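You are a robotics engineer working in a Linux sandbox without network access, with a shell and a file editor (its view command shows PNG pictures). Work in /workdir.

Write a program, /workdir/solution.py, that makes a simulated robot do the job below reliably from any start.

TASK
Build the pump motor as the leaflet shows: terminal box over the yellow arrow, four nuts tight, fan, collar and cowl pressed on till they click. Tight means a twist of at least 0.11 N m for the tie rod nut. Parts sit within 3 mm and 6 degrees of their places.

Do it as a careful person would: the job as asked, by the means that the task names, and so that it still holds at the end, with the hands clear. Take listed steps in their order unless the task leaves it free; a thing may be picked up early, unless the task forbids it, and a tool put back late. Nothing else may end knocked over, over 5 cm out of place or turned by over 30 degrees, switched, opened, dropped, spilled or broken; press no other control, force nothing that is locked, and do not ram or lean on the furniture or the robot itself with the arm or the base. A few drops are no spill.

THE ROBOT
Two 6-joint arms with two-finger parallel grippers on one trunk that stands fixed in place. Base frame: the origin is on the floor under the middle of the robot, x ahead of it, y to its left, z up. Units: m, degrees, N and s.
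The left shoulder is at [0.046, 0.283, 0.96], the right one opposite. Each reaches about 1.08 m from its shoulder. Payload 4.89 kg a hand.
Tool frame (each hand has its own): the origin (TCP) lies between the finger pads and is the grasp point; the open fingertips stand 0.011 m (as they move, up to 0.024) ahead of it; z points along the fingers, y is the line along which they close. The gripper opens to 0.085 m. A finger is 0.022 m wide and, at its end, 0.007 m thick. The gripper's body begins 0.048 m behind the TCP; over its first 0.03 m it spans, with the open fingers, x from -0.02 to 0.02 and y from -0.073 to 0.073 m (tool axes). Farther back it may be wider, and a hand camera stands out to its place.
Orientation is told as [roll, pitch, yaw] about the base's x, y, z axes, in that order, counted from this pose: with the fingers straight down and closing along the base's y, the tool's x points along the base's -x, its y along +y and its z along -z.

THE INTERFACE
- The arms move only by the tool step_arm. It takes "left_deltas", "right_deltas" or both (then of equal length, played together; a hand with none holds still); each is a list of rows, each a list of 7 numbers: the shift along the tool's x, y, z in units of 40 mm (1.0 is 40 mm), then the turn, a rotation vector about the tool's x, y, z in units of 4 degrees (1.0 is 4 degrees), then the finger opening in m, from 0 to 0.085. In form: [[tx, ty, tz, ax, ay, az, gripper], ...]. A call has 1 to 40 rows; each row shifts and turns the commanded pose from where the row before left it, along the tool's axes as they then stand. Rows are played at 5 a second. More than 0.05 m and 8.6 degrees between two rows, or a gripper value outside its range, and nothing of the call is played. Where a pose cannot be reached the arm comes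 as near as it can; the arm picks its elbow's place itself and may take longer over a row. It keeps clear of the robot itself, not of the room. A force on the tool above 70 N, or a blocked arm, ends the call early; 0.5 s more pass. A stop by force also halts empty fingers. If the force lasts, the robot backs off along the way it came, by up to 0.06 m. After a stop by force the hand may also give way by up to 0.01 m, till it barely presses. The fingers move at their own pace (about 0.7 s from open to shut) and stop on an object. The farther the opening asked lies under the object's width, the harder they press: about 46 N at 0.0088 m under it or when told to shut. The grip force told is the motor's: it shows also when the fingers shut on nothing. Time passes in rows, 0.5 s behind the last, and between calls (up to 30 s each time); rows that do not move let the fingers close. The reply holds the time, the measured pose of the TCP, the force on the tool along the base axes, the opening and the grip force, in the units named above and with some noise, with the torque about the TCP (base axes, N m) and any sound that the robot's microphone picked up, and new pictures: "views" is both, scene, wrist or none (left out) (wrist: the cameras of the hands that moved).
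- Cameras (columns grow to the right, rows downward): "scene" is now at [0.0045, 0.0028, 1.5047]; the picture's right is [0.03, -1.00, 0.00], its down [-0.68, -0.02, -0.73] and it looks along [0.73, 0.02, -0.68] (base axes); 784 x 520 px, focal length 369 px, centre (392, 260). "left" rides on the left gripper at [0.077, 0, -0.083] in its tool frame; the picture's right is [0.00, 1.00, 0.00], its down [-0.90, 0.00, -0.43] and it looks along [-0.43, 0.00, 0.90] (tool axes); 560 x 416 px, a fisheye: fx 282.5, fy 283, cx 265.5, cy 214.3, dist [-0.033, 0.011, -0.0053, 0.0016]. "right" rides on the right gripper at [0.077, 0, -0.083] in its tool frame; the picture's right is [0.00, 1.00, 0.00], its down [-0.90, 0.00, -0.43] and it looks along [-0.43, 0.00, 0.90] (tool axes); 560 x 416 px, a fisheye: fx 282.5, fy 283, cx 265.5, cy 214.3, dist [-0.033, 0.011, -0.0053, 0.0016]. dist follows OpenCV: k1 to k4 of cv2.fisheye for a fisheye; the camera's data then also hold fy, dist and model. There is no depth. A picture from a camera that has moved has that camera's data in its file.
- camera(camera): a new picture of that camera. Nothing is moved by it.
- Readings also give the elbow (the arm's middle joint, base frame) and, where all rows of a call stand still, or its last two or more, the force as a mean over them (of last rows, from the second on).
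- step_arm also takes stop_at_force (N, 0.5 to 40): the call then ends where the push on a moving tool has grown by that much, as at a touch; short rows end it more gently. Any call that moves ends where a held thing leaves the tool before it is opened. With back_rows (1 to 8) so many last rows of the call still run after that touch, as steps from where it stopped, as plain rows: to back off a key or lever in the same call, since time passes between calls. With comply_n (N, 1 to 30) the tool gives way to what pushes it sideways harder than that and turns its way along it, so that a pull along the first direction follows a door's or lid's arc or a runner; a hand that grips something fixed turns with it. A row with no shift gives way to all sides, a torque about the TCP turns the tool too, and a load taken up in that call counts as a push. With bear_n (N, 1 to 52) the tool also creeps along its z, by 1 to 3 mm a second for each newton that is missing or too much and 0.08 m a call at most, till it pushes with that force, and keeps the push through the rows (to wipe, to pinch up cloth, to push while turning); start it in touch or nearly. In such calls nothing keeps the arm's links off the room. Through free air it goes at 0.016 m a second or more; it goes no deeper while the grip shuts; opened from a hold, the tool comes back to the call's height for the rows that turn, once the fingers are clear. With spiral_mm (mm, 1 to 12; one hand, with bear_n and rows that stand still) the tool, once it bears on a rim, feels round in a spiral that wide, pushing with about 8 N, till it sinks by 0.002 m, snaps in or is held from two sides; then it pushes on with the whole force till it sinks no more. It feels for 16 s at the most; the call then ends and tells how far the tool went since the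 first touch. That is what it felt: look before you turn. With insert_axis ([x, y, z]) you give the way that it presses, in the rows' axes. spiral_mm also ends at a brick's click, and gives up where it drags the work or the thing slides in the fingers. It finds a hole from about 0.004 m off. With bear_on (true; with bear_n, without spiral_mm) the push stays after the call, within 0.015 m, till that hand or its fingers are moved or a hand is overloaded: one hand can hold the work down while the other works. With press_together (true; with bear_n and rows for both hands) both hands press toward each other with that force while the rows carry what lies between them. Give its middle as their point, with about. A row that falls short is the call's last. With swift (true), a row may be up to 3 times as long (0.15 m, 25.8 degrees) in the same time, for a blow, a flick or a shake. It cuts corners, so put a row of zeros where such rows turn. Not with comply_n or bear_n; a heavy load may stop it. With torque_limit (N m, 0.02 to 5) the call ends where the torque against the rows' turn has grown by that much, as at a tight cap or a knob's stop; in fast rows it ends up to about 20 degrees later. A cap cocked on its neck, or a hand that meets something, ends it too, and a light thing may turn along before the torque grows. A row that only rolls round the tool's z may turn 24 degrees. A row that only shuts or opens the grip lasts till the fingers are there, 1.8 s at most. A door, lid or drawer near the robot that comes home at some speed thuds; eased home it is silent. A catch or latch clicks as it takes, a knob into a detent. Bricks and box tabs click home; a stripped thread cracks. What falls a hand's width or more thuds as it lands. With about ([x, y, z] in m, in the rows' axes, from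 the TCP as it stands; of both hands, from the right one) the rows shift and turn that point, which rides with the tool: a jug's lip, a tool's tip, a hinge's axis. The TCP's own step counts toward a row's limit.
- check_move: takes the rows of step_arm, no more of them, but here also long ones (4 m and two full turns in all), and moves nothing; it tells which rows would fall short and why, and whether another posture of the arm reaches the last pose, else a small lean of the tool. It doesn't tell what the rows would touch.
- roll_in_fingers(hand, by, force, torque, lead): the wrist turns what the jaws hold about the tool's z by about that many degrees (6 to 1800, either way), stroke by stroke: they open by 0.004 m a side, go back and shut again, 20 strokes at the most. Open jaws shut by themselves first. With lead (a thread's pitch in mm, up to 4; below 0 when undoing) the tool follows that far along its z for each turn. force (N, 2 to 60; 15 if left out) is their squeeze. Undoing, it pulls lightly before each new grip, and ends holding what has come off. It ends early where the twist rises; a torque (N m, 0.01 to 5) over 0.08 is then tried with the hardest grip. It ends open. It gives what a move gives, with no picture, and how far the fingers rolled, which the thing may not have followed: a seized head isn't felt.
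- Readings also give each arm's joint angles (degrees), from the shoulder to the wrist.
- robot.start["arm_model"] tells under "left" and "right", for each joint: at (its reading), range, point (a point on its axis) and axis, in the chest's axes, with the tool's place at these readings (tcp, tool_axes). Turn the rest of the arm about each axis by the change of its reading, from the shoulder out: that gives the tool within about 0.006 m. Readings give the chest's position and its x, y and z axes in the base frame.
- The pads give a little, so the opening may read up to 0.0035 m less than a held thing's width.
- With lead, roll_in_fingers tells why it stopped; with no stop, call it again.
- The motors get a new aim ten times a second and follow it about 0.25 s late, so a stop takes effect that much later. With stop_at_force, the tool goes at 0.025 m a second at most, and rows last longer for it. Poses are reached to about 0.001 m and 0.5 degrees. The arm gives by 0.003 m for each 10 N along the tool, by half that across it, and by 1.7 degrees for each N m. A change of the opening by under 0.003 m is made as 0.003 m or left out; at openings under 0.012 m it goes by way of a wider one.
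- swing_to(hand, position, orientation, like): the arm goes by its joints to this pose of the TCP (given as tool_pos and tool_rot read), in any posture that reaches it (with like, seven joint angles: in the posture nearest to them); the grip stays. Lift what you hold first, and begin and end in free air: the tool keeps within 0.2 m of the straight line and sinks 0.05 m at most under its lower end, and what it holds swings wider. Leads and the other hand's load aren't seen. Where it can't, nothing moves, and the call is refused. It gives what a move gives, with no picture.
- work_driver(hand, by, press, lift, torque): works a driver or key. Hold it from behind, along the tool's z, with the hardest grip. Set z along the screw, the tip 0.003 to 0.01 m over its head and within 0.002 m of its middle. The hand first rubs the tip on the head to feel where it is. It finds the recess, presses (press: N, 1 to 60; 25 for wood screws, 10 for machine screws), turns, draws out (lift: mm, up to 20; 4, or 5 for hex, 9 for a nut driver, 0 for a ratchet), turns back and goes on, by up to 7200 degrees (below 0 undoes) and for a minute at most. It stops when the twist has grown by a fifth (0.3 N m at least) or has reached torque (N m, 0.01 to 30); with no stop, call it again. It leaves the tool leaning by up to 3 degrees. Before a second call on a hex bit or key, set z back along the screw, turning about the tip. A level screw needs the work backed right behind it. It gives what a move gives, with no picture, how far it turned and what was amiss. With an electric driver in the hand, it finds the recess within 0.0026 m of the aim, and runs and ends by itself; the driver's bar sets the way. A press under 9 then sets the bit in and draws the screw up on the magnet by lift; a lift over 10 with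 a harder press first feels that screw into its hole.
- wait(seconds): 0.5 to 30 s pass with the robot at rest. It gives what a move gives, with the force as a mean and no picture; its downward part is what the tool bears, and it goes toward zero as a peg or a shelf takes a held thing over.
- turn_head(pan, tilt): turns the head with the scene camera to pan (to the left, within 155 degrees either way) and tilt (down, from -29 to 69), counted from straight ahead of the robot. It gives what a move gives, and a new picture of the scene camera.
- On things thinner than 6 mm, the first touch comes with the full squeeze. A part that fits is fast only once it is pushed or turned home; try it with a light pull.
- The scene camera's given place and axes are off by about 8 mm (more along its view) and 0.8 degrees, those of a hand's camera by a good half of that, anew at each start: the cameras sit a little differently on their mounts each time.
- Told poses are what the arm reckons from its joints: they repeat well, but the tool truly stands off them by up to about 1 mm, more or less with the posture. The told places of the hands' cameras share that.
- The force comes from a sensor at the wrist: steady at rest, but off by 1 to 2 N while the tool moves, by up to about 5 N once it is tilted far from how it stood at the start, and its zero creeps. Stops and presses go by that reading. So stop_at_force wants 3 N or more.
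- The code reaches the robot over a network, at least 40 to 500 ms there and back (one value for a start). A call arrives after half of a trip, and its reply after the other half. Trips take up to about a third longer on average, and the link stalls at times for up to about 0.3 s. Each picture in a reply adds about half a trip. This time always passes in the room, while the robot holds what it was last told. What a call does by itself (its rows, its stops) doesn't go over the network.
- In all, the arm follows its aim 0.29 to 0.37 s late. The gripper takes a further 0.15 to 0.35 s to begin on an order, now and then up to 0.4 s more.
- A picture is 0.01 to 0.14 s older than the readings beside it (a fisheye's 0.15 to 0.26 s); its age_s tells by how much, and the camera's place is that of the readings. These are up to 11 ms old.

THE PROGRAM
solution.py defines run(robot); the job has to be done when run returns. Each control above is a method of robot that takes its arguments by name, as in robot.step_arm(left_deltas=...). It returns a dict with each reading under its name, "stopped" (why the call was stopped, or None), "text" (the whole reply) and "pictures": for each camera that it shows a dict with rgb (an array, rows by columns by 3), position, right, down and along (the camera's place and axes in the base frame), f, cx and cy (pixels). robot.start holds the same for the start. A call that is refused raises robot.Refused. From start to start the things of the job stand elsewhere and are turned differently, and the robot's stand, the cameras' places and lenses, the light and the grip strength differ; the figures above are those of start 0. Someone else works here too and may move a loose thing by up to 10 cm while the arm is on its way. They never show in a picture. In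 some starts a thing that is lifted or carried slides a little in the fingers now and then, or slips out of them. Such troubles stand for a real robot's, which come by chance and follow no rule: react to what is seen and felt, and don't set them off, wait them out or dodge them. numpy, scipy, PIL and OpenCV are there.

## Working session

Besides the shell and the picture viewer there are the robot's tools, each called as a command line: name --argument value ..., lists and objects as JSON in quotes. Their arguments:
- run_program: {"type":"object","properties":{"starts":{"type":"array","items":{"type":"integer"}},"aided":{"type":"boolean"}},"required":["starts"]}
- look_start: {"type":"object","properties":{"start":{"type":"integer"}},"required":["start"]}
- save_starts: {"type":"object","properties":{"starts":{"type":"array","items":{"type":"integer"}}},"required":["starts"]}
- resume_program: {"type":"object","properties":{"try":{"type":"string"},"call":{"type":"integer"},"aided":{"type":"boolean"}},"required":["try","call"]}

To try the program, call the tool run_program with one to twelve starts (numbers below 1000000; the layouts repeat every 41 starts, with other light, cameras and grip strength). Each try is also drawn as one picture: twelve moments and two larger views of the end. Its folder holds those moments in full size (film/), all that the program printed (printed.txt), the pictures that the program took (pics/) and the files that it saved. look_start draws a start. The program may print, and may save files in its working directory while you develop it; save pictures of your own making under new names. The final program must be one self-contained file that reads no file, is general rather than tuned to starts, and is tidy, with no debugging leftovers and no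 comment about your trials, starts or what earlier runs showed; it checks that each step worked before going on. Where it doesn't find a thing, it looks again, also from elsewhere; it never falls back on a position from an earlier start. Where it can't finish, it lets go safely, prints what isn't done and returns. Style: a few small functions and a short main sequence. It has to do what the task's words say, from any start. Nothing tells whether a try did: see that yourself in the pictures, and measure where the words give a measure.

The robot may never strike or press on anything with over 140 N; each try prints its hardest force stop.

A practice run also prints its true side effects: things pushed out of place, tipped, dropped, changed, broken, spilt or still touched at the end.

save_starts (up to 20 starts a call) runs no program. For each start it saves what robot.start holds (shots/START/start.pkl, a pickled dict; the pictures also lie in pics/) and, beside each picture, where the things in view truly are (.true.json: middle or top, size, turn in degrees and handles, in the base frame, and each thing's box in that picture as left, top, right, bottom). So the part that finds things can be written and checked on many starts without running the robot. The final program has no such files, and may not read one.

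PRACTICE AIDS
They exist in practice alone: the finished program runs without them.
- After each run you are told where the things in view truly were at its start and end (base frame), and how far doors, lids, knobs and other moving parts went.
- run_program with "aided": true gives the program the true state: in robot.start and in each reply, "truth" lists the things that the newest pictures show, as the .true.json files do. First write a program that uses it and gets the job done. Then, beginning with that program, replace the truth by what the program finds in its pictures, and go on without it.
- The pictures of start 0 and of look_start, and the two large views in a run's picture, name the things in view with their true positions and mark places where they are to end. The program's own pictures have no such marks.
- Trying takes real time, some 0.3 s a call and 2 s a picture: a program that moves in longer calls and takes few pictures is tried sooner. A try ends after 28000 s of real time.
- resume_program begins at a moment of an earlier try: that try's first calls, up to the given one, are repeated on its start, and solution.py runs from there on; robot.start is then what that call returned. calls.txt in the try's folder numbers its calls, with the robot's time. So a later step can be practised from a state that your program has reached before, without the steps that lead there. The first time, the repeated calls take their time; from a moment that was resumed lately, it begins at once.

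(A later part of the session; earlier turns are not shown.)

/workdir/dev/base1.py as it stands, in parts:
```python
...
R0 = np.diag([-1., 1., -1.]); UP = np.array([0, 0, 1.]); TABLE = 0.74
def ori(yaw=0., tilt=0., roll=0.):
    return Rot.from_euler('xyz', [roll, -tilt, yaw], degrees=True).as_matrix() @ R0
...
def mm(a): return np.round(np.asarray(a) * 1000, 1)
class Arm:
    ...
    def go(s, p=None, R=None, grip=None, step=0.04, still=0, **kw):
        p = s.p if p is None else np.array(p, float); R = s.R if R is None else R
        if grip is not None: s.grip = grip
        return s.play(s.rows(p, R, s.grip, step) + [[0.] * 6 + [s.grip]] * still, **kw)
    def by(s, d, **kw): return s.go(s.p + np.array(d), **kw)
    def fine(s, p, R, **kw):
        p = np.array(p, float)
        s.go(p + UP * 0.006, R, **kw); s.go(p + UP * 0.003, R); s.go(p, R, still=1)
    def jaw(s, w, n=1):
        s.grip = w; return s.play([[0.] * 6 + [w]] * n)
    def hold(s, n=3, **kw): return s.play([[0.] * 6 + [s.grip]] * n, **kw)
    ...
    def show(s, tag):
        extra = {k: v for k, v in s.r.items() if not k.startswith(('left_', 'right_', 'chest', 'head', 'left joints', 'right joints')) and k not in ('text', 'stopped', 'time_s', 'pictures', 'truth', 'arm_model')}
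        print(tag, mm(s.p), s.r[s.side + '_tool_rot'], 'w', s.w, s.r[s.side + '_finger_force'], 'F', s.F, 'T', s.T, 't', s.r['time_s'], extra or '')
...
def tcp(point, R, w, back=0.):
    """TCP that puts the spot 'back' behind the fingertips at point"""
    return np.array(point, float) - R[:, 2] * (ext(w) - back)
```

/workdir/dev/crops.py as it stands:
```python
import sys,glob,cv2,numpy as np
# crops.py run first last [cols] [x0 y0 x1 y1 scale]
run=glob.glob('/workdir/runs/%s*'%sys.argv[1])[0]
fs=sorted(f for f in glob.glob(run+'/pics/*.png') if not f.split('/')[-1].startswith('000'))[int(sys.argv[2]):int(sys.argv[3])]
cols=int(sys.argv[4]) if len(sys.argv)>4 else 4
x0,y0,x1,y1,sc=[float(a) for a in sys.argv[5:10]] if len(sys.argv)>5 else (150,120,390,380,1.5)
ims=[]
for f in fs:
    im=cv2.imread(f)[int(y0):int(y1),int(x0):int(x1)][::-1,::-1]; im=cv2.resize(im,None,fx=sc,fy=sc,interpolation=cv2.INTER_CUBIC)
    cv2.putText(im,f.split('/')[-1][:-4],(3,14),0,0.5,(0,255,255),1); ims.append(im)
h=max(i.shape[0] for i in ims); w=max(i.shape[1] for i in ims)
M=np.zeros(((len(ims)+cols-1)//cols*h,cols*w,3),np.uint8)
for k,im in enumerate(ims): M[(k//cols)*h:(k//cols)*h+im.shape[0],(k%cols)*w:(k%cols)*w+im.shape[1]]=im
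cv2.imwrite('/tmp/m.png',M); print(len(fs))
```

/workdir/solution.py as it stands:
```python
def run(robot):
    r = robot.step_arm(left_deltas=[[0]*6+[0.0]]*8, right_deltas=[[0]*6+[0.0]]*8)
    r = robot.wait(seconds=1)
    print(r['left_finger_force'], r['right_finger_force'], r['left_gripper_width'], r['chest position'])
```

run_program --starts '[1,2,3,4,5,6,7,8,9,10,11,12]' --aided true

```text
start 1: the program ran to its end; ended at 5 s after 2 calls; force stops 0; side effects: none; picture: runs/015_start1/film.png
truly, at the start (base frame, m): wave washer middle [0.73, 0.37, 0.755], turned -90.0 degrees; orange-sealed bearing middle [0.687, 0.216, 0.745], turned -61.0 degrees; orange-sealed bearing middle [0.688, 0.308, 0.745], turned -60.0 degrees; motor rotor middle [0.87, 0.24, 0.825], turned -90.0 degrees; upright stator housing middle [0.842, -0.106, 0.778], turned -106.0 degrees; rear end shield middle [0.825, 0.356, 0.749], turned -114.0 degrees; tie rod nut middle [0.624, -0.232, 0.745], turned -30.0 degrees; cooling fan middle [0.89, -0.354, 0.751], turned -83.0 degrees; fan collar middle [0.666, -0.28, 0.744], turned -86.0 degrees; fan cowl middle [1.016, -0.303, 0.765], turned -107.0 degrees; nut driver middle [0.676, 0.064, 0.755], turned -64.0 degrees
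truly, at the end (base frame, m): wave washer middle [0.73, 0.37, 0.755], turned -90.0 degrees; orange-sealed bearing middle [0.687, 0.216, 0.745], turned -61.0 degrees; orange-sealed bearing middle [0.688, 0.308, 0.745], turned -60.0 degrees; motor rotor middle [0.87, 0.24, 0.825], turned -90.0 degrees; upright stator housing middle [0.842, -0.106, 0.778], turned -106.0 degrees; rear end shield middle [0.825, 0.356, 0.749], turned -114.0 degrees; tie rod nut middle [0.624, -0.232, 0.745], turned -30.0 degrees; cooling fan middle [0.89, -0.354, 0.751], turned -83.0 degrees; fan collar middle [0.666, -0.28, 0.744], turned -86.0 degrees; fan cowl middle [1.016, -0.303, 0.765], turned -107.0 degrees; nut driver middle [0.676, 0.064, 0.755], turned -64.0 degrees
34.9 34.2 0.0 [0.0001, 0.0, 0.9598]

start 2: the program ran to its end; ended at 5 s after 2 calls; force stops 0; side effects: none; picture: runs/015_start2/film.png
truly, at the start (base frame, m): wave washer middle [0.73, 0.37, 0.755], turned -90.0 degrees; orange-sealed bearing middle [0.675, 0.215, 0.745], turned -110.0 degrees; orange-sealed bearing middle [0.769, 0.287, 0.745], turned -70.0 degrees; motor rotor middle [0.87, 0.24, 0.825], turned -90.0 degrees; upright stator housing middle [0.966, -0.149, 0.778], turned -64.0 degrees; rear end shield middle [0.957, 0.348, 0.749], turned -99.0 degrees; tie rod nut middle [0.675, -0.08, 0.745], turned -107.0 degrees; tie rod nut middle [0.75, -0.153, 0.745], turned -59.0 degrees; cooling fan middle [0.818, -0.258, 0.751], turned -101.0 degrees; fan collar middle [0.627, -0.226, 0.744], turned -87.0 degrees; fan cowl middle [1.042, -0.313, 0.765], turned -72.0 degrees; nut driver middle [0.703, 0.062, 0.755], turned -71.0 degrees
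truly, at the end (base frame, m): wave washer middle [0.73, 0.37, 0.755], turned -90.0 degrees; orange-sealed bearing middle [0.675, 0.215, 0.745], turned -110.0 degrees; orange-sealed bearing middle [0.769, 0.287, 0.745], turned -70.0 degrees; motor rotor middle [0.87, 0.24, 0.825], turned -90.0 degrees; upright stator housing middle [0.966, -0.149, 0.778], turned -64.0 degrees; rear end shield middle [0.957, 0.348, 0.749], turned -99.0 degrees; tie rod nut middle [0.675, -0.08, 0.745], turned -107.0 degrees; tie rod nut middle [0.75, -0.153, 0.745], turned -59.0 degrees; cooling fan middle [0.818, -0.258, 0.751], turned -101.0 degrees; fan collar middle [0.627, -0.226, 0.744], turned -87.0 degrees; fan cowl middle [1.042, -0.313, 0.765], turned -72.0 degrees; nut driver middle [0.703, 0.062, 0.755], turned -71.0 degrees
38.8 34.6 0.0 [-0.0, -0.0001, 0.9601]

start 3: the program ran to its end; ended at 5 s after 2 calls; force stops 0; side effects: none; picture: runs/015_start3/film.png
truly, at the start (base frame, m): wave washer middle [0.73, 0.37, 0.755], turned -90.0 degrees; orange-sealed bearing middle [0.781, 0.16, 0.745], turned -58.0 degrees; orange-sealed bearing middle [0.648, 0.227, 0.745], turned -55.0 degrees; motor rotor middle [0.87, 0.24, 0.825], turned -90.0 degrees; upright stator housing middle [0.859, -0.109, 0.778], turned -78.0 degrees; rear end shield middle [0.913, 0.416, 0.749], turned -56.0 degrees; cooling fan middle [0.839, -0.241, 0.751], turned -112.0 degrees; fan collar middle [0.783, -0.333, 0.744], turned -77.0 degrees; fan cowl middle [1.007, -0.291, 0.765], turned -105.0 degrees; nut driver middle [0.639, 0.048, 0.755], turned -85.0 degrees
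truly, at the end (base frame, m): wave washer middle [0.73, 0.37, 0.755], turned -90.0 degrees; orange-sealed bearing middle [0.781, 0.16, 0.745], turned -58.0 degrees; orange-sealed bearing middle [0.648, 0.227, 0.745], turned -55.0 degrees; motor rotor middle [0.87, 0.24, 0.825], turned -90.0 degrees; upright stator housing middle [0.859, -0.109, 0.778], turned -78.0 degrees; rear end shield middle [0.913, 0.416, 0.749], turned -56.0 degrees; cooling fan middle [0.839, -0.241, 0.751], turned -112.0 degrees; fan collar middle [0.783, -0.333, 0.744], turned -77.0 degrees; fan cowl middle [1.007, -0.291, 0.765], turned -105.0 degrees; nut driver middle [0.639, 0.048, 0.755], turned -85.0 degrees
36.8 32.8 0.0 [-0.0, 0.0001, 0.9601]

start 4: the program ran to its end; ended at 5 s after 2 calls; force stops 0; side effects: none; picture: runs/015_start4/film.png
truly, at the start (base frame, m): wave washer middle [0.73, 0.37, 0.755], turned -90.0 degrees; orange-sealed bearing middle [0.774, 0.199, 0.745], turned -105.0 degrees; orange-sealed bearing middle [0.707, 0.281, 0.745], turned -126.0 degrees; motor rotor middle [0.87, 0.24, 0.825], turned -90.0 degrees; upright stator housing middle [0.985, -0.134, 0.778], turned -114.0 degrees; rear end shield middle [0.954, 0.351, 0.749], turned -52.0 degrees; cooling fan middle [0.859, -0.358, 0.751], turned -84.0 degrees; fan collar middle [0.782, -0.313, 0.744], turned -85.0 degrees; fan cowl middle [1.005, -0.335, 0.765], turned -111.0 degrees; nut driver middle [0.669, 0.072, 0.755], turned -95.0 degrees
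truly, at the end (base frame, m): wave washer middle [0.73, 0.37, 0.755], turned -90.0 degrees; orange-sealed bearing middle [0.774, 0.199, 0.745], turned -105.0 degrees; orange-sealed bearing middle [0.707, 0.281, 0.745], turned -126.0 degrees; motor rotor middle [0.87, 0.24, 0.825], turned -90.0 degrees; upright stator housing middle [0.985, -0.134, 0.778], turned -114.0 degrees; rear end shield middle [0.954, 0.351, 0.749], turned -52.0 degrees; cooling fan middle [0.859, -0.358, 0.751], turned -84.0 degrees; fan collar middle [0.782, -0.313, 0.744], turned -85.0 degrees; fan cowl middle [1.005, -0.335, 0.765], turned -111.0 degrees; nut driver middle [0.669, 0.072, 0.755], turned -95.0 degrees
35.9 37.4 0.0 [0.0001, -0.0001, 0.96]

start 5: the program ran to its end; ended at 5 s after 2 calls; force stops 0; side effects: none; picture: runs/015_start5/film.png
truly, at the start (base frame, m): wave washer middle [0.73, 0.37, 0.755], turned -90.0 degrees; orange-sealed bearing middle [0.621, 0.15, 0.745], turned -79.0 degrees; orange-sealed bearing middle [0.807, 0.325, 0.745], turned -124.0 degrees; motor rotor middle [0.87, 0.24, 0.825], turned -90.0 degrees; upright stator housing middle [0.94, -0.078, 0.778], turned -131.0 degrees; rear end shield middle [0.932, 0.401, 0.749], turned -112.0 degrees; tie rod nut middle [0.642, -0.002, 0.745], turned -110.0 degrees; tie rod nut middle [0.788, -0.173, 0.745], turned -81.0 degrees; tie rod nut middle [0.794, -0.229, 0.745], turned -33.0 degrees; tie rod nut middle [0.825, -0.297, 0.745], turned -67.0 degrees; cooling fan middle [0.895, -0.282, 0.751], turned -102.0 degrees; fan collar middle [0.731, -0.252, 0.744], turned -127.0 degrees; fan cowl middle [1.02, -0.275, 0.765], turned -71.0 degrees; nut driver middle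 [0.722, 0.061, 0.755], turned -73.0 degrees
truly, at the end (base frame, m): wave washer middle [0.73, 0.37, 0.755], turned -90.0 degrees; orange-sealed bearing middle [0.621, 0.15, 0.745], turned -79.0 degrees; orange-sealed bearing middle [0.807, 0.325, 0.745], turned -124.0 degrees; motor rotor middle [0.87, 0.24, 0.825], turned -90.0 degrees; upright stator housing middle [0.94, -0.078, 0.778], turned -131.0 degrees; rear end shield middle [0.932, 0.401, 0.749], turned -112.0 degrees; tie rod nut middle [0.642, -0.002, 0.745], turned -110.0 degrees; tie rod nut middle [0.788, -0.173, 0.745], turned -81.0 degrees; tie rod nut middle [0.794, -0.229, 0.745], turned -33.0 degrees; tie rod nut middle [0.825, -0.297, 0.745], turned -67.0 degrees; cooling fan middle [0.895, -0.282, 0.751], turned -102.0 degrees; fan collar middle [0.731, -0.252, 0.744], turned -127.0 degrees; fan cowl middle [1.02, -0.275, 0.765], turned -71.0 degrees; nut driver middle [0.722, 0.061, 0.755], turned -73.0 degrees
36.3 34.4 0.0 [0.0, 0.0, 0.9602]

start 6: the program ran to its end; ended at 5 s after 2 calls; force stops 0; side effects: none; picture: runs/015_start6/film.png
truly, at the start (base frame, m): wave washer middle [0.73, 0.37, 0.755], turned -90.0 degrees; orange-sealed bearing middle [0.666, 0.181, 0.745], turned -63.0 degrees; orange-sealed bearing middle [0.795, 0.332, 0.745], turned -117.0 degrees; motor rotor middle [0.87, 0.24, 0.825], turned -90.0 degrees; upright stator housing middle [0.911, -0.157, 0.778], turned -103.0 degrees; rear end shield middle [0.838, 0.426, 0.749], turned -85.0 degrees; tie rod nut middle [0.636, -0.107, 0.745], turned -99.0 degrees; tie rod nut middle [0.683, -0.271, 0.745], turned -51.0 degrees; cooling fan middle [0.837, -0.335, 0.751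], turned -60.0 degrees; fan collar middle [0.791, -0.241, 0.744], turned -83.0 degrees; fan cowl middle [0.997, -0.349, 0.765], turned -83.0 degrees; nut driver middle [0.684, -0.024, 0.755], turned -88.0 degrees
truly, at the end (base frame, m): wave washer middle [0.73, 0.37, 0.755], turned -90.0 degrees; orange-sealed bearing middle [0.666, 0.181, 0.745], turned -63.0 degrees; orange-sealed bearing middle [0.795, 0.332, 0.745], turned -117.0 degrees; motor rotor middle [0.87, 0.24, 0.825], turned -90.0 degrees; upright stator housing middle [0.911, -0.157, 0.778], turned -103.0 degrees; rear end shield middle [0.838, 0.426, 0.749], turned -85.0 degrees; tie rod nut middle [0.636, -0.107, 0.745], turned -99.0 degrees; tie rod nut middle [0.683, -0.271, 0.745], turned -51.0 degrees; cooling fan middle [0.837, -0.335, 0.751], turned -60.0 degrees; fan collar middle [0.791, -0.241, 0.744], turned -83.0 degrees; fan cowl middle [0.997, -0.349, 0.765], turned -83.0 degrees; nut driver middle [0.684, -0.024, 0.755], turned -88.0 degrees
41.5 44.2 0.0 [0.0, 0.0001, 0.9598]

start 7: the program ran to its end; ended at 5 s after 2 calls; force stops 0; side effects: none; picture: runs/015_start7/film.png
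truly, at the start (base frame, m): wave washer middle [0.73, 0.37, 0.755], turned -90.0 degrees; orange-sealed bearing middle [0.749, 0.15, 0.745], turned -95.0 degrees; orange-sealed bearing middle [0.74, 0.278, 0.745], turned -54.0 degrees; motor rotor middle [0.87, 0.24, 0.825], turned -90.0 degrees; upright stator housing middle [0.91, -0.12, 0.778], turned -134.0 degrees; rear end shield middle [0.84, 0.427, 0.749], turned -77.0 degrees; cooling fan middle [0.877, -0.327, 0.751], turned -103.0 degrees; fan collar middle [0.684, -0.205, 0.744], turned -59.0 degrees; fan cowl middle [1.015, -0.298, 0.765], turned -115.0 degrees; nut driver middle [0.688, -0.008, 0.755], turned -86.0 degrees
truly, at the end (base frame, m): wave washer middle [0.73, 0.37, 0.755], turned -90.0 degrees; orange-sealed bearing middle [0.749, 0.15, 0.745], turned -95.0 degrees; orange-sealed bearing middle [0.74, 0.278, 0.745], turned -54.0 degrees; motor rotor middle [0.87, 0.24, 0.825], turned -90.0 degrees; upright stator housing middle [0.91, -0.12, 0.778], turned -134.0 degrees; rear end shield middle [0.84, 0.427, 0.749], turned -77.0 degrees; cooling fan middle [0.877, -0.327, 0.751], turned -103.0 degrees; fan collar middle [0.684, -0.205, 0.744], turned -59.0 degrees; fan cowl middle [1.015, -0.298, 0.765], turned -115.0 degrees; nut driver middle [0.688, -0.008, 0.755], turned -86.0 degrees
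48.2 47.8 0.0 [0.0001, 0.0, 0.96]

start 8: the program ran to its end; ended at 5 s after 2 calls; force stops 0; side effects: none; picture: runs/015_start8/film.png
truly, at the start (base frame, m): wave washer middle [0.73, 0.37, 0.755], turned -90.0 degrees; orange-sealed bearing middle [0.741, 0.211, 0.745], turned -100.0 degrees; orange-sealed bearing middle [0.76, 0.303, 0.745], turned -97.0 degrees; motor rotor middle [0.87, 0.24, 0.825], turned -90.0 degrees; upright stator housing middle [0.931, -0.125, 0.778], turned -66.0 degrees; rear end shield middle [0.855, 0.395, 0.749], turned -78.0 degrees; tie rod nut middle [0.689, -0.123, 0.745], turned -122.0 degrees; tie rod nut middle [0.731, -0.127, 0.745], turned -94.0 degrees; tie rod nut middle [0.715, -0.171, 0.745], turned -89.0 degrees; tie rod nut middle [0.782, -0.108, 0.745], turned -62.0 degrees; cooling fan middle [0.852, -0.281, 0.751], turned -68.0 degrees; fan collar middle [0.731, -0.242, 0.744], turned -91.0 degrees; fan cowl middle [1.002, -0.269, 0.765], turned -88.0 degrees
truly, at the end (base frame, m): wave washer middle [0.73, 0.37, 0.755], turned -90.0 degrees; orange-sealed bearing middle [0.741, 0.211, 0.745], turned -100.0 degrees; orange-sealed bearing middle [0.76, 0.303, 0.745], turned -97.0 degrees; motor rotor middle [0.87, 0.24, 0.825], turned -90.0 degrees; upright stator housing middle [0.931, -0.125, 0.778], turned -66.0 degrees; rear end shield middle [0.855, 0.395, 0.749], turned -78.0 degrees; tie rod nut middle [0.689, -0.123, 0.745], turned -122.0 degrees; tie rod nut middle [0.731, -0.127, 0.745], turned -94.0 degrees; tie rod nut middle [0.715, -0.171, 0.745], turned -89.0 degrees; tie rod nut middle [0.782, -0.108, 0.745], turned -62.0 degrees; cooling fan middle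 [0.852, -0.281, 0.751], turned -68.0 degrees; fan collar middle [0.731, -0.242, 0.744], turned -91.0 degrees; fan cowl middle [1.002, -0.269, 0.765], turned -88.0 degrees
46.6 46.7 0.0 [-0.0001, -0.0, 0.9601]

start 9: the program ran to its end; ended at 5 s after 2 calls; force stops 0; side effects: none; picture: runs/015_start9/film.png
truly, at the start (base frame, m): wave washer middle [0.73, 0.37, 0.755], turned -90.0 degrees; orange-sealed bearing middle [0.789, 0.213, 0.745], turned -71.0 degrees; orange-sealed bearing middle [0.693, 0.293, 0.745], turned -55.0 degrees; motor rotor middle [0.87, 0.24, 0.825], turned -90.0 degrees; upright stator housing middle [0.934, -0.138, 0.778], turned -107.0 degrees; rear end shield middle [0.96, 0.357, 0.749], turned -106.0 degrees; tie rod nut middle [0.677, -0.117, 0.745], turned -76.0 degrees; tie rod nut middle [0.681, -0.18, 0.745], turned -58.0 degrees; tie rod nut middle [0.781, -0.279, 0.745], turned -15.0 degrees; cooling fan middle [0.86, -0.309, 0.751], turned -105.0 degrees; fan collar middle [0.736, -0.358, 0.744], turned -115.0 degrees; fan cowl middle [1.014, -0.288, 0.765], turned -121.0 degrees; nut driver middle [0.717, 0.052, 0.755], turned -102.0 degrees
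truly, at the end (base frame, m): wave washer middle [0.73, 0.37, 0.755], turned -90.0 degrees; orange-sealed bearing middle [0.789, 0.213, 0.745], turned -71.0 degrees; orange-sealed bearing middle [0.693, 0.293, 0.745], turned -55.0 degrees; motor rotor middle [0.87, 0.24, 0.825], turned -90.0 degrees; upright stator housing middle [0.934, -0.138, 0.778], turned -107.0 degrees; rear end shield middle [0.96, 0.357, 0.749], turned -106.0 degrees; tie rod nut middle [0.677, -0.117, 0.745], turned -76.0 degrees; tie rod nut middle [0.681, -0.18, 0.745], turned -58.0 degrees; tie rod nut middle [0.781, -0.279, 0.745], turned -15.0 degrees; cooling fan middle [0.86, -0.309, 0.751], turned -105.0 degrees; fan collar middle [0.736, -0.358, 0.744], turned -115.0 degrees; fan cowl middle [1.014, -0.288, 0.765], turned -121.0 degrees; nut driver middle [0.717, 0.052, 0.755], turned -102.0 degrees
41.4 41.7 0.0 [-0.0, 0.0002, 0.9597]

start 10: the program ran to its end; ended at 5 s after 2 calls; force stops 0; side effects: none; picture: runs/015_start10/film.png
truly, at the start (base frame, m): wave washer middle [0.73, 0.37, 0.755], turned -90.0 degrees; orange-sealed bearing middle [0.729, 0.094, 0.745], turned -100.0 degrees; orange-sealed bearing middle [0.705, 0.203, 0.745], turned -101.0 degrees; motor rotor middle [0.87, 0.24, 0.825], turned -90.0 degrees; upright stator housing middle [0.937, -0.169, 0.778], turned -94.0 degrees; rear end shield middle [0.922, 0.422, 0.749], turned -67.0 degrees; cooling fan middle [0.859, -0.309, 0.751], turned -78.0 degrees; fan collar middle [0.621, -0.201, 0.744], turned -104.0 degrees; fan cowl middle [1.007, -0.31, 0.765], turned -83.0 degrees; nut driver middle [0.653, 0.041, 0.755], turned -83.0 degrees
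truly, at the end (base frame, m): wave washer middle [0.73, 0.37, 0.755], turned -90.0 degrees; orange-sealed bearing middle [0.729, 0.094, 0.745], turned -100.0 degrees; orange-sealed bearing middle [0.705, 0.203, 0.745], turned -101.0 degrees; motor rotor middle [0.87, 0.24, 0.825], turned -90.0 degrees; upright stator housing middle [0.937, -0.169, 0.778], turned -94.0 degrees; rear end shield middle [0.922, 0.422, 0.749], turned -67.0 degrees; cooling fan middle [0.859, -0.309, 0.751], turned -78.0 degrees; fan collar middle [0.621, -0.201, 0.744], turned -104.0 degrees; fan cowl middle [1.007, -0.31, 0.765], turned -83.0 degrees; nut driver middle [0.653, 0.041, 0.755], turned -83.0 degrees
42.9 44.3 0.0 [0.0, 0.0001, 0.96]

start 11: the program ran to its end; ended at 6 s after 2 calls; force stops 0; side effects: none; picture: runs/015_start11/film.png
truly, at the start (base frame, m): wave washer middle [0.73, 0.37, 0.755], turned -90.0 degrees; orange-sealed bearing middle [0.644, 0.192, 0.745], turned -117.0 degrees; orange-sealed bearing middle [0.803, 0.272, 0.745], turned -118.0 degrees; motor rotor middle [0.87, 0.24, 0.825], turned -90.0 degrees; upright stator housing middle [0.978, -0.142, 0.778], turned -62.0 degrees; rear end shield middle [0.958, 0.347, 0.749], turned -113.0 degrees; tie rod nut middle [0.694, -0.178, 0.745], turned -76.0 degrees; tie rod nut middle [0.81, -0.196, 0.745], turned -32.0 degrees; tie rod nut middle [0.788, -0.307, 0.745], turned -26.0 degrees; cooling fan middle [0.868, -0.341, 0.751], turned -93.0 degrees; fan collar middle [0.772, -0.383, 0.744], turned -87.0 degrees; fan cowl middle [0.996, -0.316, 0.765], turned -87.0 degrees; nut driver middle [0.681, -0.006, 0.755], turned -91.0 degrees
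truly, at the end (base frame, m): wave washer middle [0.73, 0.37, 0.755], turned -90.0 degrees; orange-sealed bearing middle [0.644, 0.192, 0.745], turned -117.0 degrees; orange-sealed bearing middle [0.803, 0.272, 0.745], turned -118.0 degrees; motor rotor middle [0.87, 0.24, 0.825], turned -90.0 degrees; upright stator housing middle [0.978, -0.142, 0.778], turned -62.0 degrees; rear end shield middle [0.958, 0.347, 0.749], turned -113.0 degrees; tie rod nut middle [0.694, -0.178, 0.745], turned -76.0 degrees; tie rod nut middle [0.81, -0.196, 0.745], turned -32.0 degrees; tie rod nut middle [0.788, -0.307, 0.745], turned -26.0 degrees; cooling fan middle [0.868, -0.341, 0.751], turned -93.0 degrees; fan collar middle [0.772, -0.383, 0.744], turned -87.0 degrees; fan cowl middle [0.996, -0.316, 0.765], turned -87.0 degrees; nut driver middle [0.681, -0.006, 0.755], turned -91.0 degrees
33.8 38.4 0.0 [0.0001, 0.0001, 0.9601]

start 12: the program ran to its end; ended at 5 s after 2 calls; force stops 0; side effects: none; picture: runs/015_start12/film.png
truly, at the start (base frame, m): wave washer middle [0.73, 0.37, 0.755], turned -90.0 degrees; orange-sealed bearing middle [0.692, 0.125, 0.745], turned -81.0 degrees; orange-sealed bearing middle [0.682, 0.295, 0.745], turned -115.0 degrees; motor rotor middle [0.87, 0.24, 0.825], turned -90.0 degrees; upright stator housing middle [0.858, -0.146, 0.778], turned -76.0 degrees; rear end shield middle [1.002, 0.411, 0.749], turned -68.0 degrees; tie rod nut middle [0.683, -0.142, 0.745], turned -41.0 degrees; cooling fan middle [0.855, -0.298, 0.751], turned -113.0 degrees; fan collar middle [0.624, -0.198, 0.744], turned -127.0 degrees; fan cowl middle [1.017, -0.325, 0.765], turned -102.0 degrees; nut driver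 middle [0.629, 0.008, 0.755], turned -89.0 degrees
truly, at the end (base frame, m): wave washer middle [0.73, 0.37, 0.755], turned -90.0 degrees; orange-sealed bearing middle [0.692, 0.125, 0.745], turned -81.0 degrees; orange-sealed bearing middle [0.682, 0.295, 0.745], turned -115.0 degrees; motor rotor middle [0.87, 0.24, 0.825], turned -90.0 degrees; upright stator housing middle [0.858, -0.146, 0.778], turned -76.0 degrees; rear end shield middle [1.002, 0.411, 0.749], turned -68.0 degrees; tie rod nut middle [0.683, -0.142, 0.745], turned -41.0 degrees; cooling fan middle [0.855, -0.298, 0.751], turned -113.0 degrees; fan collar middle [0.624, -0.198, 0.744], turned -127.0 degrees; fan cowl middle [1.017, -0.325, 0.765], turned -102.0 degrees; nut driver middle [0.629, 0.008, 0.755], turned -89.0 degrees
42.1 41.8 0.0 [-0.0002, 0.0, 0.96]
```

```bash
cd /workdir; cat dev/base1.py > solution.py; cat >> solution.py <<'EOF'
def hook(yaw, a, side=90):
    return Rot.from_euler('zyz', [side, -a, yaw], degrees=True).as_matrix() @ R0
def run(robot):
    L, A = Arm(robot, 'left'), Arm(robot, 'right')
    def tr():
        return [t for t in robot.camera(camera='right')['truth'] if 'stator' in t['name']][0]
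    A.go([0.76, -0.15, 0.95], hook(12, 20), grip=0.06)
    for a in [12, 20, 28, 36]:
        t = tr(); yaw = t['yaw'] + 90; print(t)
        u = np.array([np.cos(np.radians(yaw)), np.sin(np.radians(yaw)), 0])
        S = np.array([*t['centre'][:2], TABLE]) + u * 0.0115
        G = hook(yaw, a); s, c = np.sin(np.radians(a)), np.cos(np.radians(a))
        w = (0.0385 * c + 0.006 * s) / (1 - s * s)
        n = u * c + UP * s
        tip = S + u * (-0.038 + 0.006 * s / c) + UP * 0.0692
        p = tcp(tip - n * w / 2, G, w)
        A.go(p - G[:, 2] * 0.05, G, grip=w + 0.012); A.go(p - G[:, 2] * 0.006, G, step=0.01, stop_at_force=8); A.go(p, G, still=1)
        A.show('at %s w %.4f want %s' % (a, w, mm(p)))
        A.jaw(0.02); A.hold(); A.show('gripped'); p = A.p.copy()
        A.by([0, 0, 0.012], step=0.002, still=3); A.show('   lift'); print('    tilt', tr()['tilt']); w = A.w
        robot.wait(seconds=10); A.hold(); print('    waited: tilt', tr()['tilt'], A.w, A.F)
        for st in (0.01, 0.02, 0.045):
            if A.w < 0.03: break
            A.by([0, 0, 0.045], step=st); A.by([0, 0, -0.045], step=st); A.hold(); print('    shaken', st, 'tilt', tr()['tilt'], A.w, A.F)
        A.go(p, G, step=0.003); A.jaw(0.06); A.go(p - G[:, 2] * 0.07, G, step=0.015)
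EOF
```

```text
(no output)
```

run_program --starts '[3]' --aided true

```text
start 3: the program ran to its end; ended at 177 s after 105 calls; force stops 0; side effects: none; picture: runs/016_start3/film.png
truly, at the start (base frame, m): wave washer middle [0.73, 0.37, 0.755], turned -90.0 degrees; orange-sealed bearing middle [0.781, 0.16, 0.745], turned -58.0 degrees; orange-sealed bearing middle [0.648, 0.227, 0.745], turned -55.0 degrees; motor rotor middle [0.87, 0.24, 0.825], turned -90.0 degrees; upright stator housing middle [0.859, -0.109, 0.778], turned -78.0 degrees; rear end shield middle [0.913, 0.416, 0.749], turned -56.0 degrees; cooling fan middle [0.839, -0.241, 0.751], turned -112.0 degrees; fan collar middle [0.783, -0.333, 0.744], turned -77.0 degrees; fan cowl middle [1.007, -0.291, 0.765], turned -105.0 degrees; nut driver middle [0.639, 0.048, 0.755], turned -85.0 degrees
truly, at the end (base frame, m): wave washer middle [0.73, 0.37, 0.755], turned -90.0 degrees; orange-sealed bearing middle [0.781, 0.16, 0.745], turned -58.0 degrees; orange-sealed bearing middle [0.648, 0.227, 0.745], turned -55.0 degrees; motor rotor middle [0.87, 0.24, 0.825], turned -90.0 degrees; upright stator housing middle [0.869, -0.107, 0.778], turned -79.0 degrees; rear end shield middle [0.913, 0.416, 0.749], turned -56.0 degrees; tie rod nut middle [0.763, -0.086, 0.745], turned -109.0 degrees; tie rod nut middle [0.636, -0.132, 0.745], turned -28.0 degrees; tie rod nut middle [0.705, -0.228, 0.745], turned -30.0 degrees; cooling fan middle [0.839, -0.241, 0.751], turned -112.0 degrees; fan collar middle [0.783, -0.333, 0.744], turned -77.0 degrees; fan cowl middle [1.007, -0.291, 0.765], turned -105.0 degrees; nut driver middle [0.639, 0.048, 0.755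], turned -85.0 degrees; leaflet middle [1.191, -0.145, 0.873], turned -86.0 degrees
5] t 14.4 
    tilt 0
    waited: tilt 0 0.0389 [  0.82   1.08 -12.76]
    shaken 0.01 tilt 0 0.0389 [  0.44   0.96 -12.26]
    shaken 0.02 tilt 0 0.0389 [  0.7    0.74 -12.32]
    shaken 0.045 tilt 3 0.0389 [  0.25   0.76 -11.99]
{'name': 'upright stator housing', 'centre': [0.858, -0.11, 0.778], 'size': [0.104, 0.128, 0.076], 'yaw': -78.0, 'tilt': 0, 'foot_top_z': [0.74, 0.816]}
at 20 w 0.0433 want [ 807.  -120.8  822.3] [ 806.9 -121.2  822.3] [-20.0, 0.0, 102.1] w 0.0552 0.0 F [0.2 1.6 1. ] T [-0.22  0.08 -0.09] t 52.8 
gripped [ 807.3 -121.   822.9] [-19.9, 0.0, 102.1] w 0.0407 44.8 F [3.07 2.65 2.4 ] T [-0.25  0.16 -0.1 ] t 55.5 
   lift [ 807.1 -121.5  833.8] [-19.7, -0.2, 102.1] w 0.0407 44.8 F [  0.44   1.38 -12.32] T [-0.32  0.73 -0.13] t 58.3 
    tilt 0
    waited: tilt 0 0.0407 [  0.61   1.33 -12.23]
    shaken 0.01 tilt 0 0.0407 [  0.49   1.5  -12.06]
    shaken 0.02 tilt 0 0.0407 [  0.38   1.4  -11.94]
    shaken 0.045 tilt 0 0.0407 [  0.39   1.41 -11.96]
{'name': 'upright stator housing', 'centre': [0.859, -0.109, 0.778], 'size': [0.104, 0.128, 0.076], 'yaw': -79.0, 'tilt': 0, 'foot_top_z': [0.74, 0.816]}
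at 28 w 0.0472 want [ 805.9 -119.3  816.8] [ 805.8 -119.7  816. ] [-28.0, 0.0, 101.1] w 0.0605 0.1 F [0.3 1.6 0.7] T [-0.21  0.11 -0.12] t 95.3 
gripped [ 806.  -119.9  817.1] [-27.8, 0.1, 101.1] w 0.0447 44.6 F [2.43 2.34 3.14] T [-0.27  0.24 -0.14] t 98.0 
   lift [ 806.1 -120.1  828.2] [-27.7, 0.1, 101.1] w 0.0441 44.9 F [  0.04   1.65 -12.44] T [-0.28  0.69 -0.13] t 101.7 
    tilt 1
    waited: tilt 1 0.0441 [ -0.05   1.35 -12.5 ]
    shaken 0.01 tilt 1 0.0441 [  0.14   1.83 -11.78]
    shaken 0.02 tilt 1 0.0441 [  0.24   1.55 -11.86]
    shaken 0.045 tilt 1 0.0441 [  0.3    1.55 -12.28]
{'name': 'upright stator housing', 'centre': [0.861, -0.109, 0.778], 'size': [0.104, 0.128, 0.076], 'yaw': -79.0, 'tilt': 0, 'foot_top_z': [0.74, 0.816]}
at 36 w 0.0530 want [ 806.6 -119.6  810. ] [ 806.7 -119.5  810.1] [-36.0, 0.0, 101.1] w 0.0655 0.0 F [-0.1  1.6  1.1] T [-0.18  0.09 -0.18] t 138.1 
gripped [ 806.2 -119.1  810.9] [-35.1, 0.0, 101.1] w 0.0491 45.3 F [-1.86  2.    3.9 ] T [-0.31  0.58 -0.21] t 141.7 
   lift [ 806.1 -119.8  821.7] [-35.4, 0.0, 101.1] w 0.0456 44.3 F [ -0.11   1.82 -12.24] T [-0.31  0.81 -0.19] t 144.6 
    tilt 7
    waited: tilt 7 0.0456 [  0.35   1.87 -12.41]
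    shaken 0.01 tilt 7 0.0456 [ -0.24   2.09 -12.21]
    shaken 0.02 tilt 7 0.0456 [ -0.21   1.58 -11.71]
    shaken 0.045 tilt 7 0.0456 [  0.09   1.96 -12.31]
```

```bash
cd /workdir; cut -c1-200 runs/016_start3/printed.txt
```

```text
{'name': 'upright stator housing', 'centre': [0.859, -0.109, 0.778], 'size': [0.104, 0.128, 0.076], 'yaw': -78.0, 'tilt': 0, 'foot_top_z': [0.74, 0.816]}
at 12 w 0.0407 want [ 810.4 -119.3  826.7] [ 810.2 -119.9  826.9] [-11.6, 0.3, 102.0] w 0.0531 0.1 F [0.5 1.2 0.6] T [-0.14  0.1  -0.05] t 8.7 
gripped [ 810.6 -119.6  827.2] [-11.3, 0.3, 102.1] w 0.0389 44.9 F [0.48 1.93 3.24] T [-0.11  0.32 -0.06] t 11.7 
   lift [ 810.  -119.7  837.9] [-11.4, 0.2, 102.0] w 0.0389 44.7 F [  0.64   0.97 -12.75] T [-0.28  0.73 -0.05] t 14.4 
    tilt 0
    waited: tilt 0 0.0389 [  0.82   1.08 -12.76]
    shaken 0.01 tilt 0 0.0389 [  0.44   0.96 -12.26]
    shaken 0.02 tilt 0 0.0389 [  0.7    0.74 -12.32]
    shaken 0.045 tilt 3 0.0389 [  0.25   0.76 -11.99]
{'name': 'upright stator housing', 'centre': [0.858, -0.11, 0.778], 'size': [0.104, 0.128, 0.076], 'yaw': -78.0, 'tilt': 0, 'foot_top_z': [0.74, 0.816]}
at 20 w 0.0433 want [ 807.  -120.8  822.3] [ 806.9 -121.2  822.3] [-20.0, 0.0, 102.1] w 0.0552 0.0 F [0.2 1.6 1. ] T [-0.22  0.08 -0.09] t 52.8 
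gripped [ 807.3 -121.   822.9] [-19.9, 0.0, 102.1] w 0.0407 44.8 F [3.07 2.65 2.4 ] T [-0.25  0.16 -0.1 ] t 55.5 
   lift [ 807.1 -121.5  833.8] [-19.7, -0.2, 102.1] w 0.0407 44.8 F [  0.44   1.38 -12.32] T [-0.32  0.73 -0.13] t 58.3 
    tilt 0
    waited: tilt 0 0.0407 [  0.61   1.33 -12.23]
    shaken 0.01 tilt 0 0.0407 [  0.49   1.5  -12.06]
    shaken 0.02 tilt 0 0.0407 [  0.38   1.4  -11.94]
    shaken 0.045 tilt 0 0.0407 [  0.39   1.41 -11.96]
{'name': 'upright stator housing', 'centre': [0.859, -0.109, 0.778], 'size': [0.104, 0.128, 0.076], 'yaw': -79.0, 'tilt': 0, 'foot_top_z': [0.74, 0.816]}
at 28 w 0.0472 want [ 805.9 -119.3  816.8] [ 805.8 -119.7  816. ] [-28.0, 0.0, 101.1] w 0.0605 0.1 F [0.3 1.6 0.7] T [-0.21  0.11 -0.12] t 95.3 
gripped [ 806.  -119.9  817.1] [-27.8, 0.1, 101.1] w 0.0447 44.6 F [2.43 2.34 3.14] T [-0.27  0.24 -0.14] t 98.0 
   lift [ 806.1 -120.1  828.2] [-27.7, 0.1, 101.1] w 0.0441 44.9 F [  0.04   1.65 -12.44] T [-0.28  0.69 -0.13] t 101.7 
    tilt 1
    waited: tilt 1 0.0441 [ -0.05   1.35 -12.5 ]
    shaken 0.01 tilt 1 0.0441 [  0.14   1.83 -11.78]
    shaken 0.02 tilt 1 0.0441 [  0.24   1.55 -11.86]
    shaken 0.045 tilt 1 0.0441 [  0.3    1.55 -12.28]
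{'name': 'upright stator housing', 'centre': [0.861, -0.109, 0.778], 'size': [0.104, 0.128, 0.076], 'yaw': -79.0, 'tilt': 0, 'foot_top_z': [0.74, 0.816]}
at 36 w 0.0530 want [ 806.6 -119.6  810. ] [ 806.7 -119.5  810.1] [-36.0, 0.0, 101.1] w 0.0655 0.0 F [-0.1  1.6  1.1] T [-0.18  0.09 -0.18] t 138.1 
gripped [ 806.2 -119.1  810.9] [-35.1, 0.0, 101.1] w 0.0491 45.3 F [-1.86  2.    3.9 ] T [-0.31  0.58 -0.21] t 141.7 
   lift [ 806.1 -119.8  821.7] [-35.4, 0.0, 101.1] w 0.0456 44.3 F [ -0.11   1.82 -12.24] T [-0.31  0.81 -0.19] t 144.6 
    tilt 7
    waited: tilt 7 0.0456 [  0.35   1.87 -12.41]
    shaken 0.01 tilt 7 0.0456 [ -0.24   2.09 -12.21]
    shaken 0.02 tilt 7 0.0456 [ -0.21   1.58 -11.71]
    shaken 0.045 tilt 7 0.0456 [  0.09   1.96 -12.31]
```

```bash
cd /workdir; cat >> dev/base1.py <<'EOF'
def hook(yaw, a, side=90):
    return Rot.from_euler('zyz', [side, -a, yaw], degrees=True).as_matrix() @ R0
def dirn(yaw): return np.array([np.cos(np.radians(yaw)), np.sin(np.radians(yaw)), 0])
AX = np.array([0.85, 0.04, 0])
EOF
cat dev/base1.py > solution.py; cat >> solution.py <<'EOF'
def run(robot):
    L, A = Arm(robot, 'left'), Arm(robot, 'right')
    def tr(name='stator', cam='right'):
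        return [t for t in robot.camera(camera=cam)['truth'] if name in t['name']]
    L.go([0.72, 0.25, 0.98], ori(-40, 30)); L.go([0.78, 0.17, 0.90], ori(-60, 40))
    A.go([0.72, -0.15, 0.98], ori(30, 20)); a = 18
    A.go([0.76, -0.17, 0.95], hook(-19, a), grip=0.06)
    t = tr()[0]; yaw = t['yaw'] + 90; print(t)
    s, c = np.sin(np.radians(a)), np.cos(np.radians(a)); w = (0.0385 * c + 0.006 * s) / (1 - s * s)
    def pose(S, yaw):
        u = dirn(yaw); G = hook(yaw, a); n = u * c + UP * s
        return tcp(S + u * (-0.038 + 0.006 * s / c) + UP * 0.0695 - n * w / 2, G, w), G
    p, G = pose(np.array([*t['centre'][:2], TABLE]) + dirn(yaw) * 0.0115, yaw)
    A.go(p - G[:, 2] * 0.05, G, grip=w + 0.012); A.go(p - G[:, 2] * 0.006, G, step=0.01, stop_at_force=8); A.go(p, G, still=1)
    A.jaw(0.02); A.hold(); A.show('gripped')
    A.by([0, 0, 0.012], step=0.002); A.by([0, 0, 0.18], step=0.012)
    p, G = pose(AX + UP * 0.93, 0)
    A.go(p, G, step=0.012); A.fine(p, G); A.show('above %s' % mm(p)); print(tr(), tr('rotor', 'left'))
    for z in (0.90, 0.865):
        p, G = pose(AX + UP * z, 0); A.go(p, G, step=0.004, stop_at_force=5, still=2); A.show('z %s' % z); print(tr(cam='left'))
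    p, G = pose(AX + UP * 0.785, 0); A.go(p, G, step=0.002, stop_at_force=5); A.hold(); A.show('down %s' % mm(p)); print(tr(cam='left'), tr('rotor'))
EOF
```

```text
(no output)
```

resume_program --try "009_start0" --call 92 --aided true

```text
start 0: the program ran to its end; ended at 184 s after 26 calls; force stops 0; side effects: mo stator is still touched; picture: runs/017_start0/film.png
truly, at the start (base frame, m): wave washer middle [0.73, 0.37, 0.755], turned -90.0 degrees; orange-sealed bearing middle [0.672, 0.224, 0.745], turned -96.0 degrees; orange-sealed bearing middle [0.671, 0.288, 0.745], turned -119.0 degrees; motor rotor middle [0.87, 0.24, 0.825], turned -90.0 degrees; upright stator housing middle [0.864, -0.203, 0.778], turned -109.0 degrees; rear end shield middle [0.828, 0.364, 0.749], turned -100.0 degrees; cooling fan middle [0.889, -0.355, 0.751], turned -91.0 degrees; fan collar middle [0.672, -0.32, 0.744], turned -84.0 degrees; fan cowl middle [1.017, -0.279, 0.765], turned -93.0 degrees; nut driver middle [0.664, -0.013, 0.755], turned -94.0 degrees
truly, at the end (base frame, m): orange-sealed bearing middle [0.672, 0.224, 0.745], turned -96.0 degrees; motor rotor middle [0.851, 0.04, 0.838], turned -89.0 degrees; upright stator housing middle [0.839, 0.04, 0.832], turned -90.0 degrees; rear end shield middle [0.828, 0.364, 0.749], turned -100.0 degrees; tie rod nut middle [0.719, -0.113, 0.745], turned -115.0 degrees; tie rod nut middle [0.722, -0.154, 0.745], turned -70.0 degrees; tie rod nut middle [0.725, -0.206, 0.745], turned -28.0 degrees; fan collar middle [0.672, -0.32, 0.744], turned -84.0 degrees; fan cowl middle [1.017, -0.279, 0.765], turned -93.0 degrees; nut driver middle [0.664, -0.013, 0.755], turned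 -94.0 degrees
{'name': 'upright stator housing', 'centre': [0.864, -0.203, 0.778], 'size': [0.104, 0.128, 0.076], 'yaw': -109.0, 'tilt': 0, 'foot_top_z': [0.74, 0.816]}
gripped [ 815.1 -185.3  824.3] [-17.5, 0.2, 70.8] w 0.0403 45.7 F [-2.31  0.65  0.92] T [0.19 0.1  0.  ] t 148.9 
above [ 787.    40.  1013.8] [ 787.7   40.3 1013.8] [-17.9, 0.1, 90.0] w 0.0403 45.5 F [ -0.8  -0.4 -11.8] T [0.05 0.6  0.02] t 165.3 
[{'name': 'upright stator housing', 'centre': [0.84, 0.039, 0.968], 'size': [0.104, 0.128, 0.076], 'yaw': -90.0, 'tilt': 0, 'foot_top_z': [0.929, 1.006]}] [{'name': 'motor rotor', 'centre': [0.85, 0.039, 0.838], 'size': [0.051, 0.051, 0.16], 'yaw': -90.0, 'tilt': 0, 'foot_top_z': [0.758, 0.918]}]
z 0.9 [786.8  40.3 984.2] [-17.9, 0.1, 90.0] w 0.0403 46.0 F [ -1.14  -0.55 -12.32] T [0.09 0.56 0.03] t 169.2 
[{'name': 'upright stator housing', 'centre': [0.839, 0.039, 0.938], 'size': [0.104, 0.128, 0.076], 'yaw': -90.0, 'tilt': 0, 'foot_top_z': [0.9, 0.977]}]
z 0.865 [786.8  40.7 948.9] [-17.9, 0.1, 90.0] w 0.0403 45.4 F [ -0.59  -0.38 -12.32] T [0.08 0.58 0.  ] t 172.7 
[{'name': 'upright stator housing', 'centre': [0.839, 0.04, 0.903], 'size': [0.104, 0.128, 0.076], 'yaw': -90.0, 'tilt': 0, 'foot_top_z': [0.864, 0.941]}]
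  STOP stopped in row 39 (right hand): the force on the tool changed by as much as was asked; the commanded pose now lies on the row's line, as far along as 
down [787.   40.  868.8] [787.4  40.3 878.2] [-18.1, 0.0, 90.0] w 0.0403 45.8 F [ -1.86  -0.29 -12.2 ] T [0.03 0.61 0.  ] t 183.3 
[{'name': 'upright stator housing', 'centre': [0.839, 0.04, 0.832], 'size': [0.104, 0.128, 0.076], 'yaw': -90.0, 'tilt': 0, 'foot_top_z': [0.794, 0.87]}] [{'name': 'motor rotor', 'centre': [0.851, 0.04, 0.838], 'size': [0.051, 0.051, 0.16], 'yaw': -89.0, 'tilt': 0, 'foot_top_z': [0.758, 0.918]}]
```

```bash
cd /workdir; cut -c1-420 runs/017_start0/printed.txt; python dev/crops.py 017 -8 100 4 0 0 560 416 0.85
```

```text
{'name': 'upright stator housing', 'centre': [0.864, -0.203, 0.778], 'size': [0.104, 0.128, 0.076], 'yaw': -109.0, 'tilt': 0, 'foot_top_z': [0.74, 0.816]}
gripped [ 815.1 -185.3  824.3] [-17.5, 0.2, 70.8] w 0.0403 45.7 F [-2.31  0.65  0.92] T [0.19 0.1  0.  ] t 148.9 
above [ 787.    40.  1013.8] [ 787.7   40.3 1013.8] [-17.9, 0.1, 90.0] w 0.0403 45.5 F [ -0.8  -0.4 -11.8] T [0.05 0.6  0.02] t 165.3 
[{'name': 'upright stator housing', 'centre': [0.84, 0.039, 0.968], 'size': [0.104, 0.128, 0.076], 'yaw': -90.0, 'tilt': 0, 'foot_top_z': [0.929, 1.006]}] [{'name': 'motor rotor', 'centre': [0.85, 0.039, 0.838], 'size': [0.051, 0.051, 0.16], 'yaw': -90.0, 'tilt': 0, 'foot_top_z': [0.758, 0.918]}]
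z 0.9 [786.8  40.3 984.2] [-17.9, 0.1, 90.0] w 0.0403 46.0 F [ -1.14  -0.55 -12.32] T [0.09 0.56 0.03] t 169.2 
[{'name': 'upright stator housing', 'centre': [0.839, 0.039, 0.938], 'size': [0.104, 0.128, 0.076], 'yaw': -90.0, 'tilt': 0, 'foot_top_z': [0.9, 0.977]}]
z 0.865 [786.8  40.7 948.9] [-17.9, 0.1, 90.0] w 0.0403 45.4 F [ -0.59  -0.38 -12.32] T [0.08 0.58 0.  ] t 172.7 
[{'name': 'upright stator housing', 'centre': [0.839, 0.04, 0.903], 'size': [0.104, 0.128, 0.076], 'yaw': -90.0, 'tilt': 0, 'foot_top_z': [0.864, 0.941]}]
  STOP stopped in row 39 (right hand): the force on the tool changed by as much as was asked; the commanded pose now lies on the row's line, as far along as 
down [787.   40.  868.8] [787.4  40.3 878.2] [-18.1, 0.0, 90.0] w 0.0403 45.8 F [ -1.86  -0.29 -12.2 ] T [0.03 0.61 0.  ] t 183.3 
[{'name': 'upright stator housing', 'centre': [0.839, 0.04, 0.832], 'size': [0.104, 0.128, 0.076], 'yaw': -90.0, 'tilt': 0, 'foot_top_z': [0.794, 0.87]}] [{'name': 'motor rotor', 'centre': [0.851, 0.04, 0.838], 'size': [0.051, 0.051, 0.16], 'yaw': -89.0, 'tilt': 0, 'foot_top_z': [0.758, 0.918]}]
7
```

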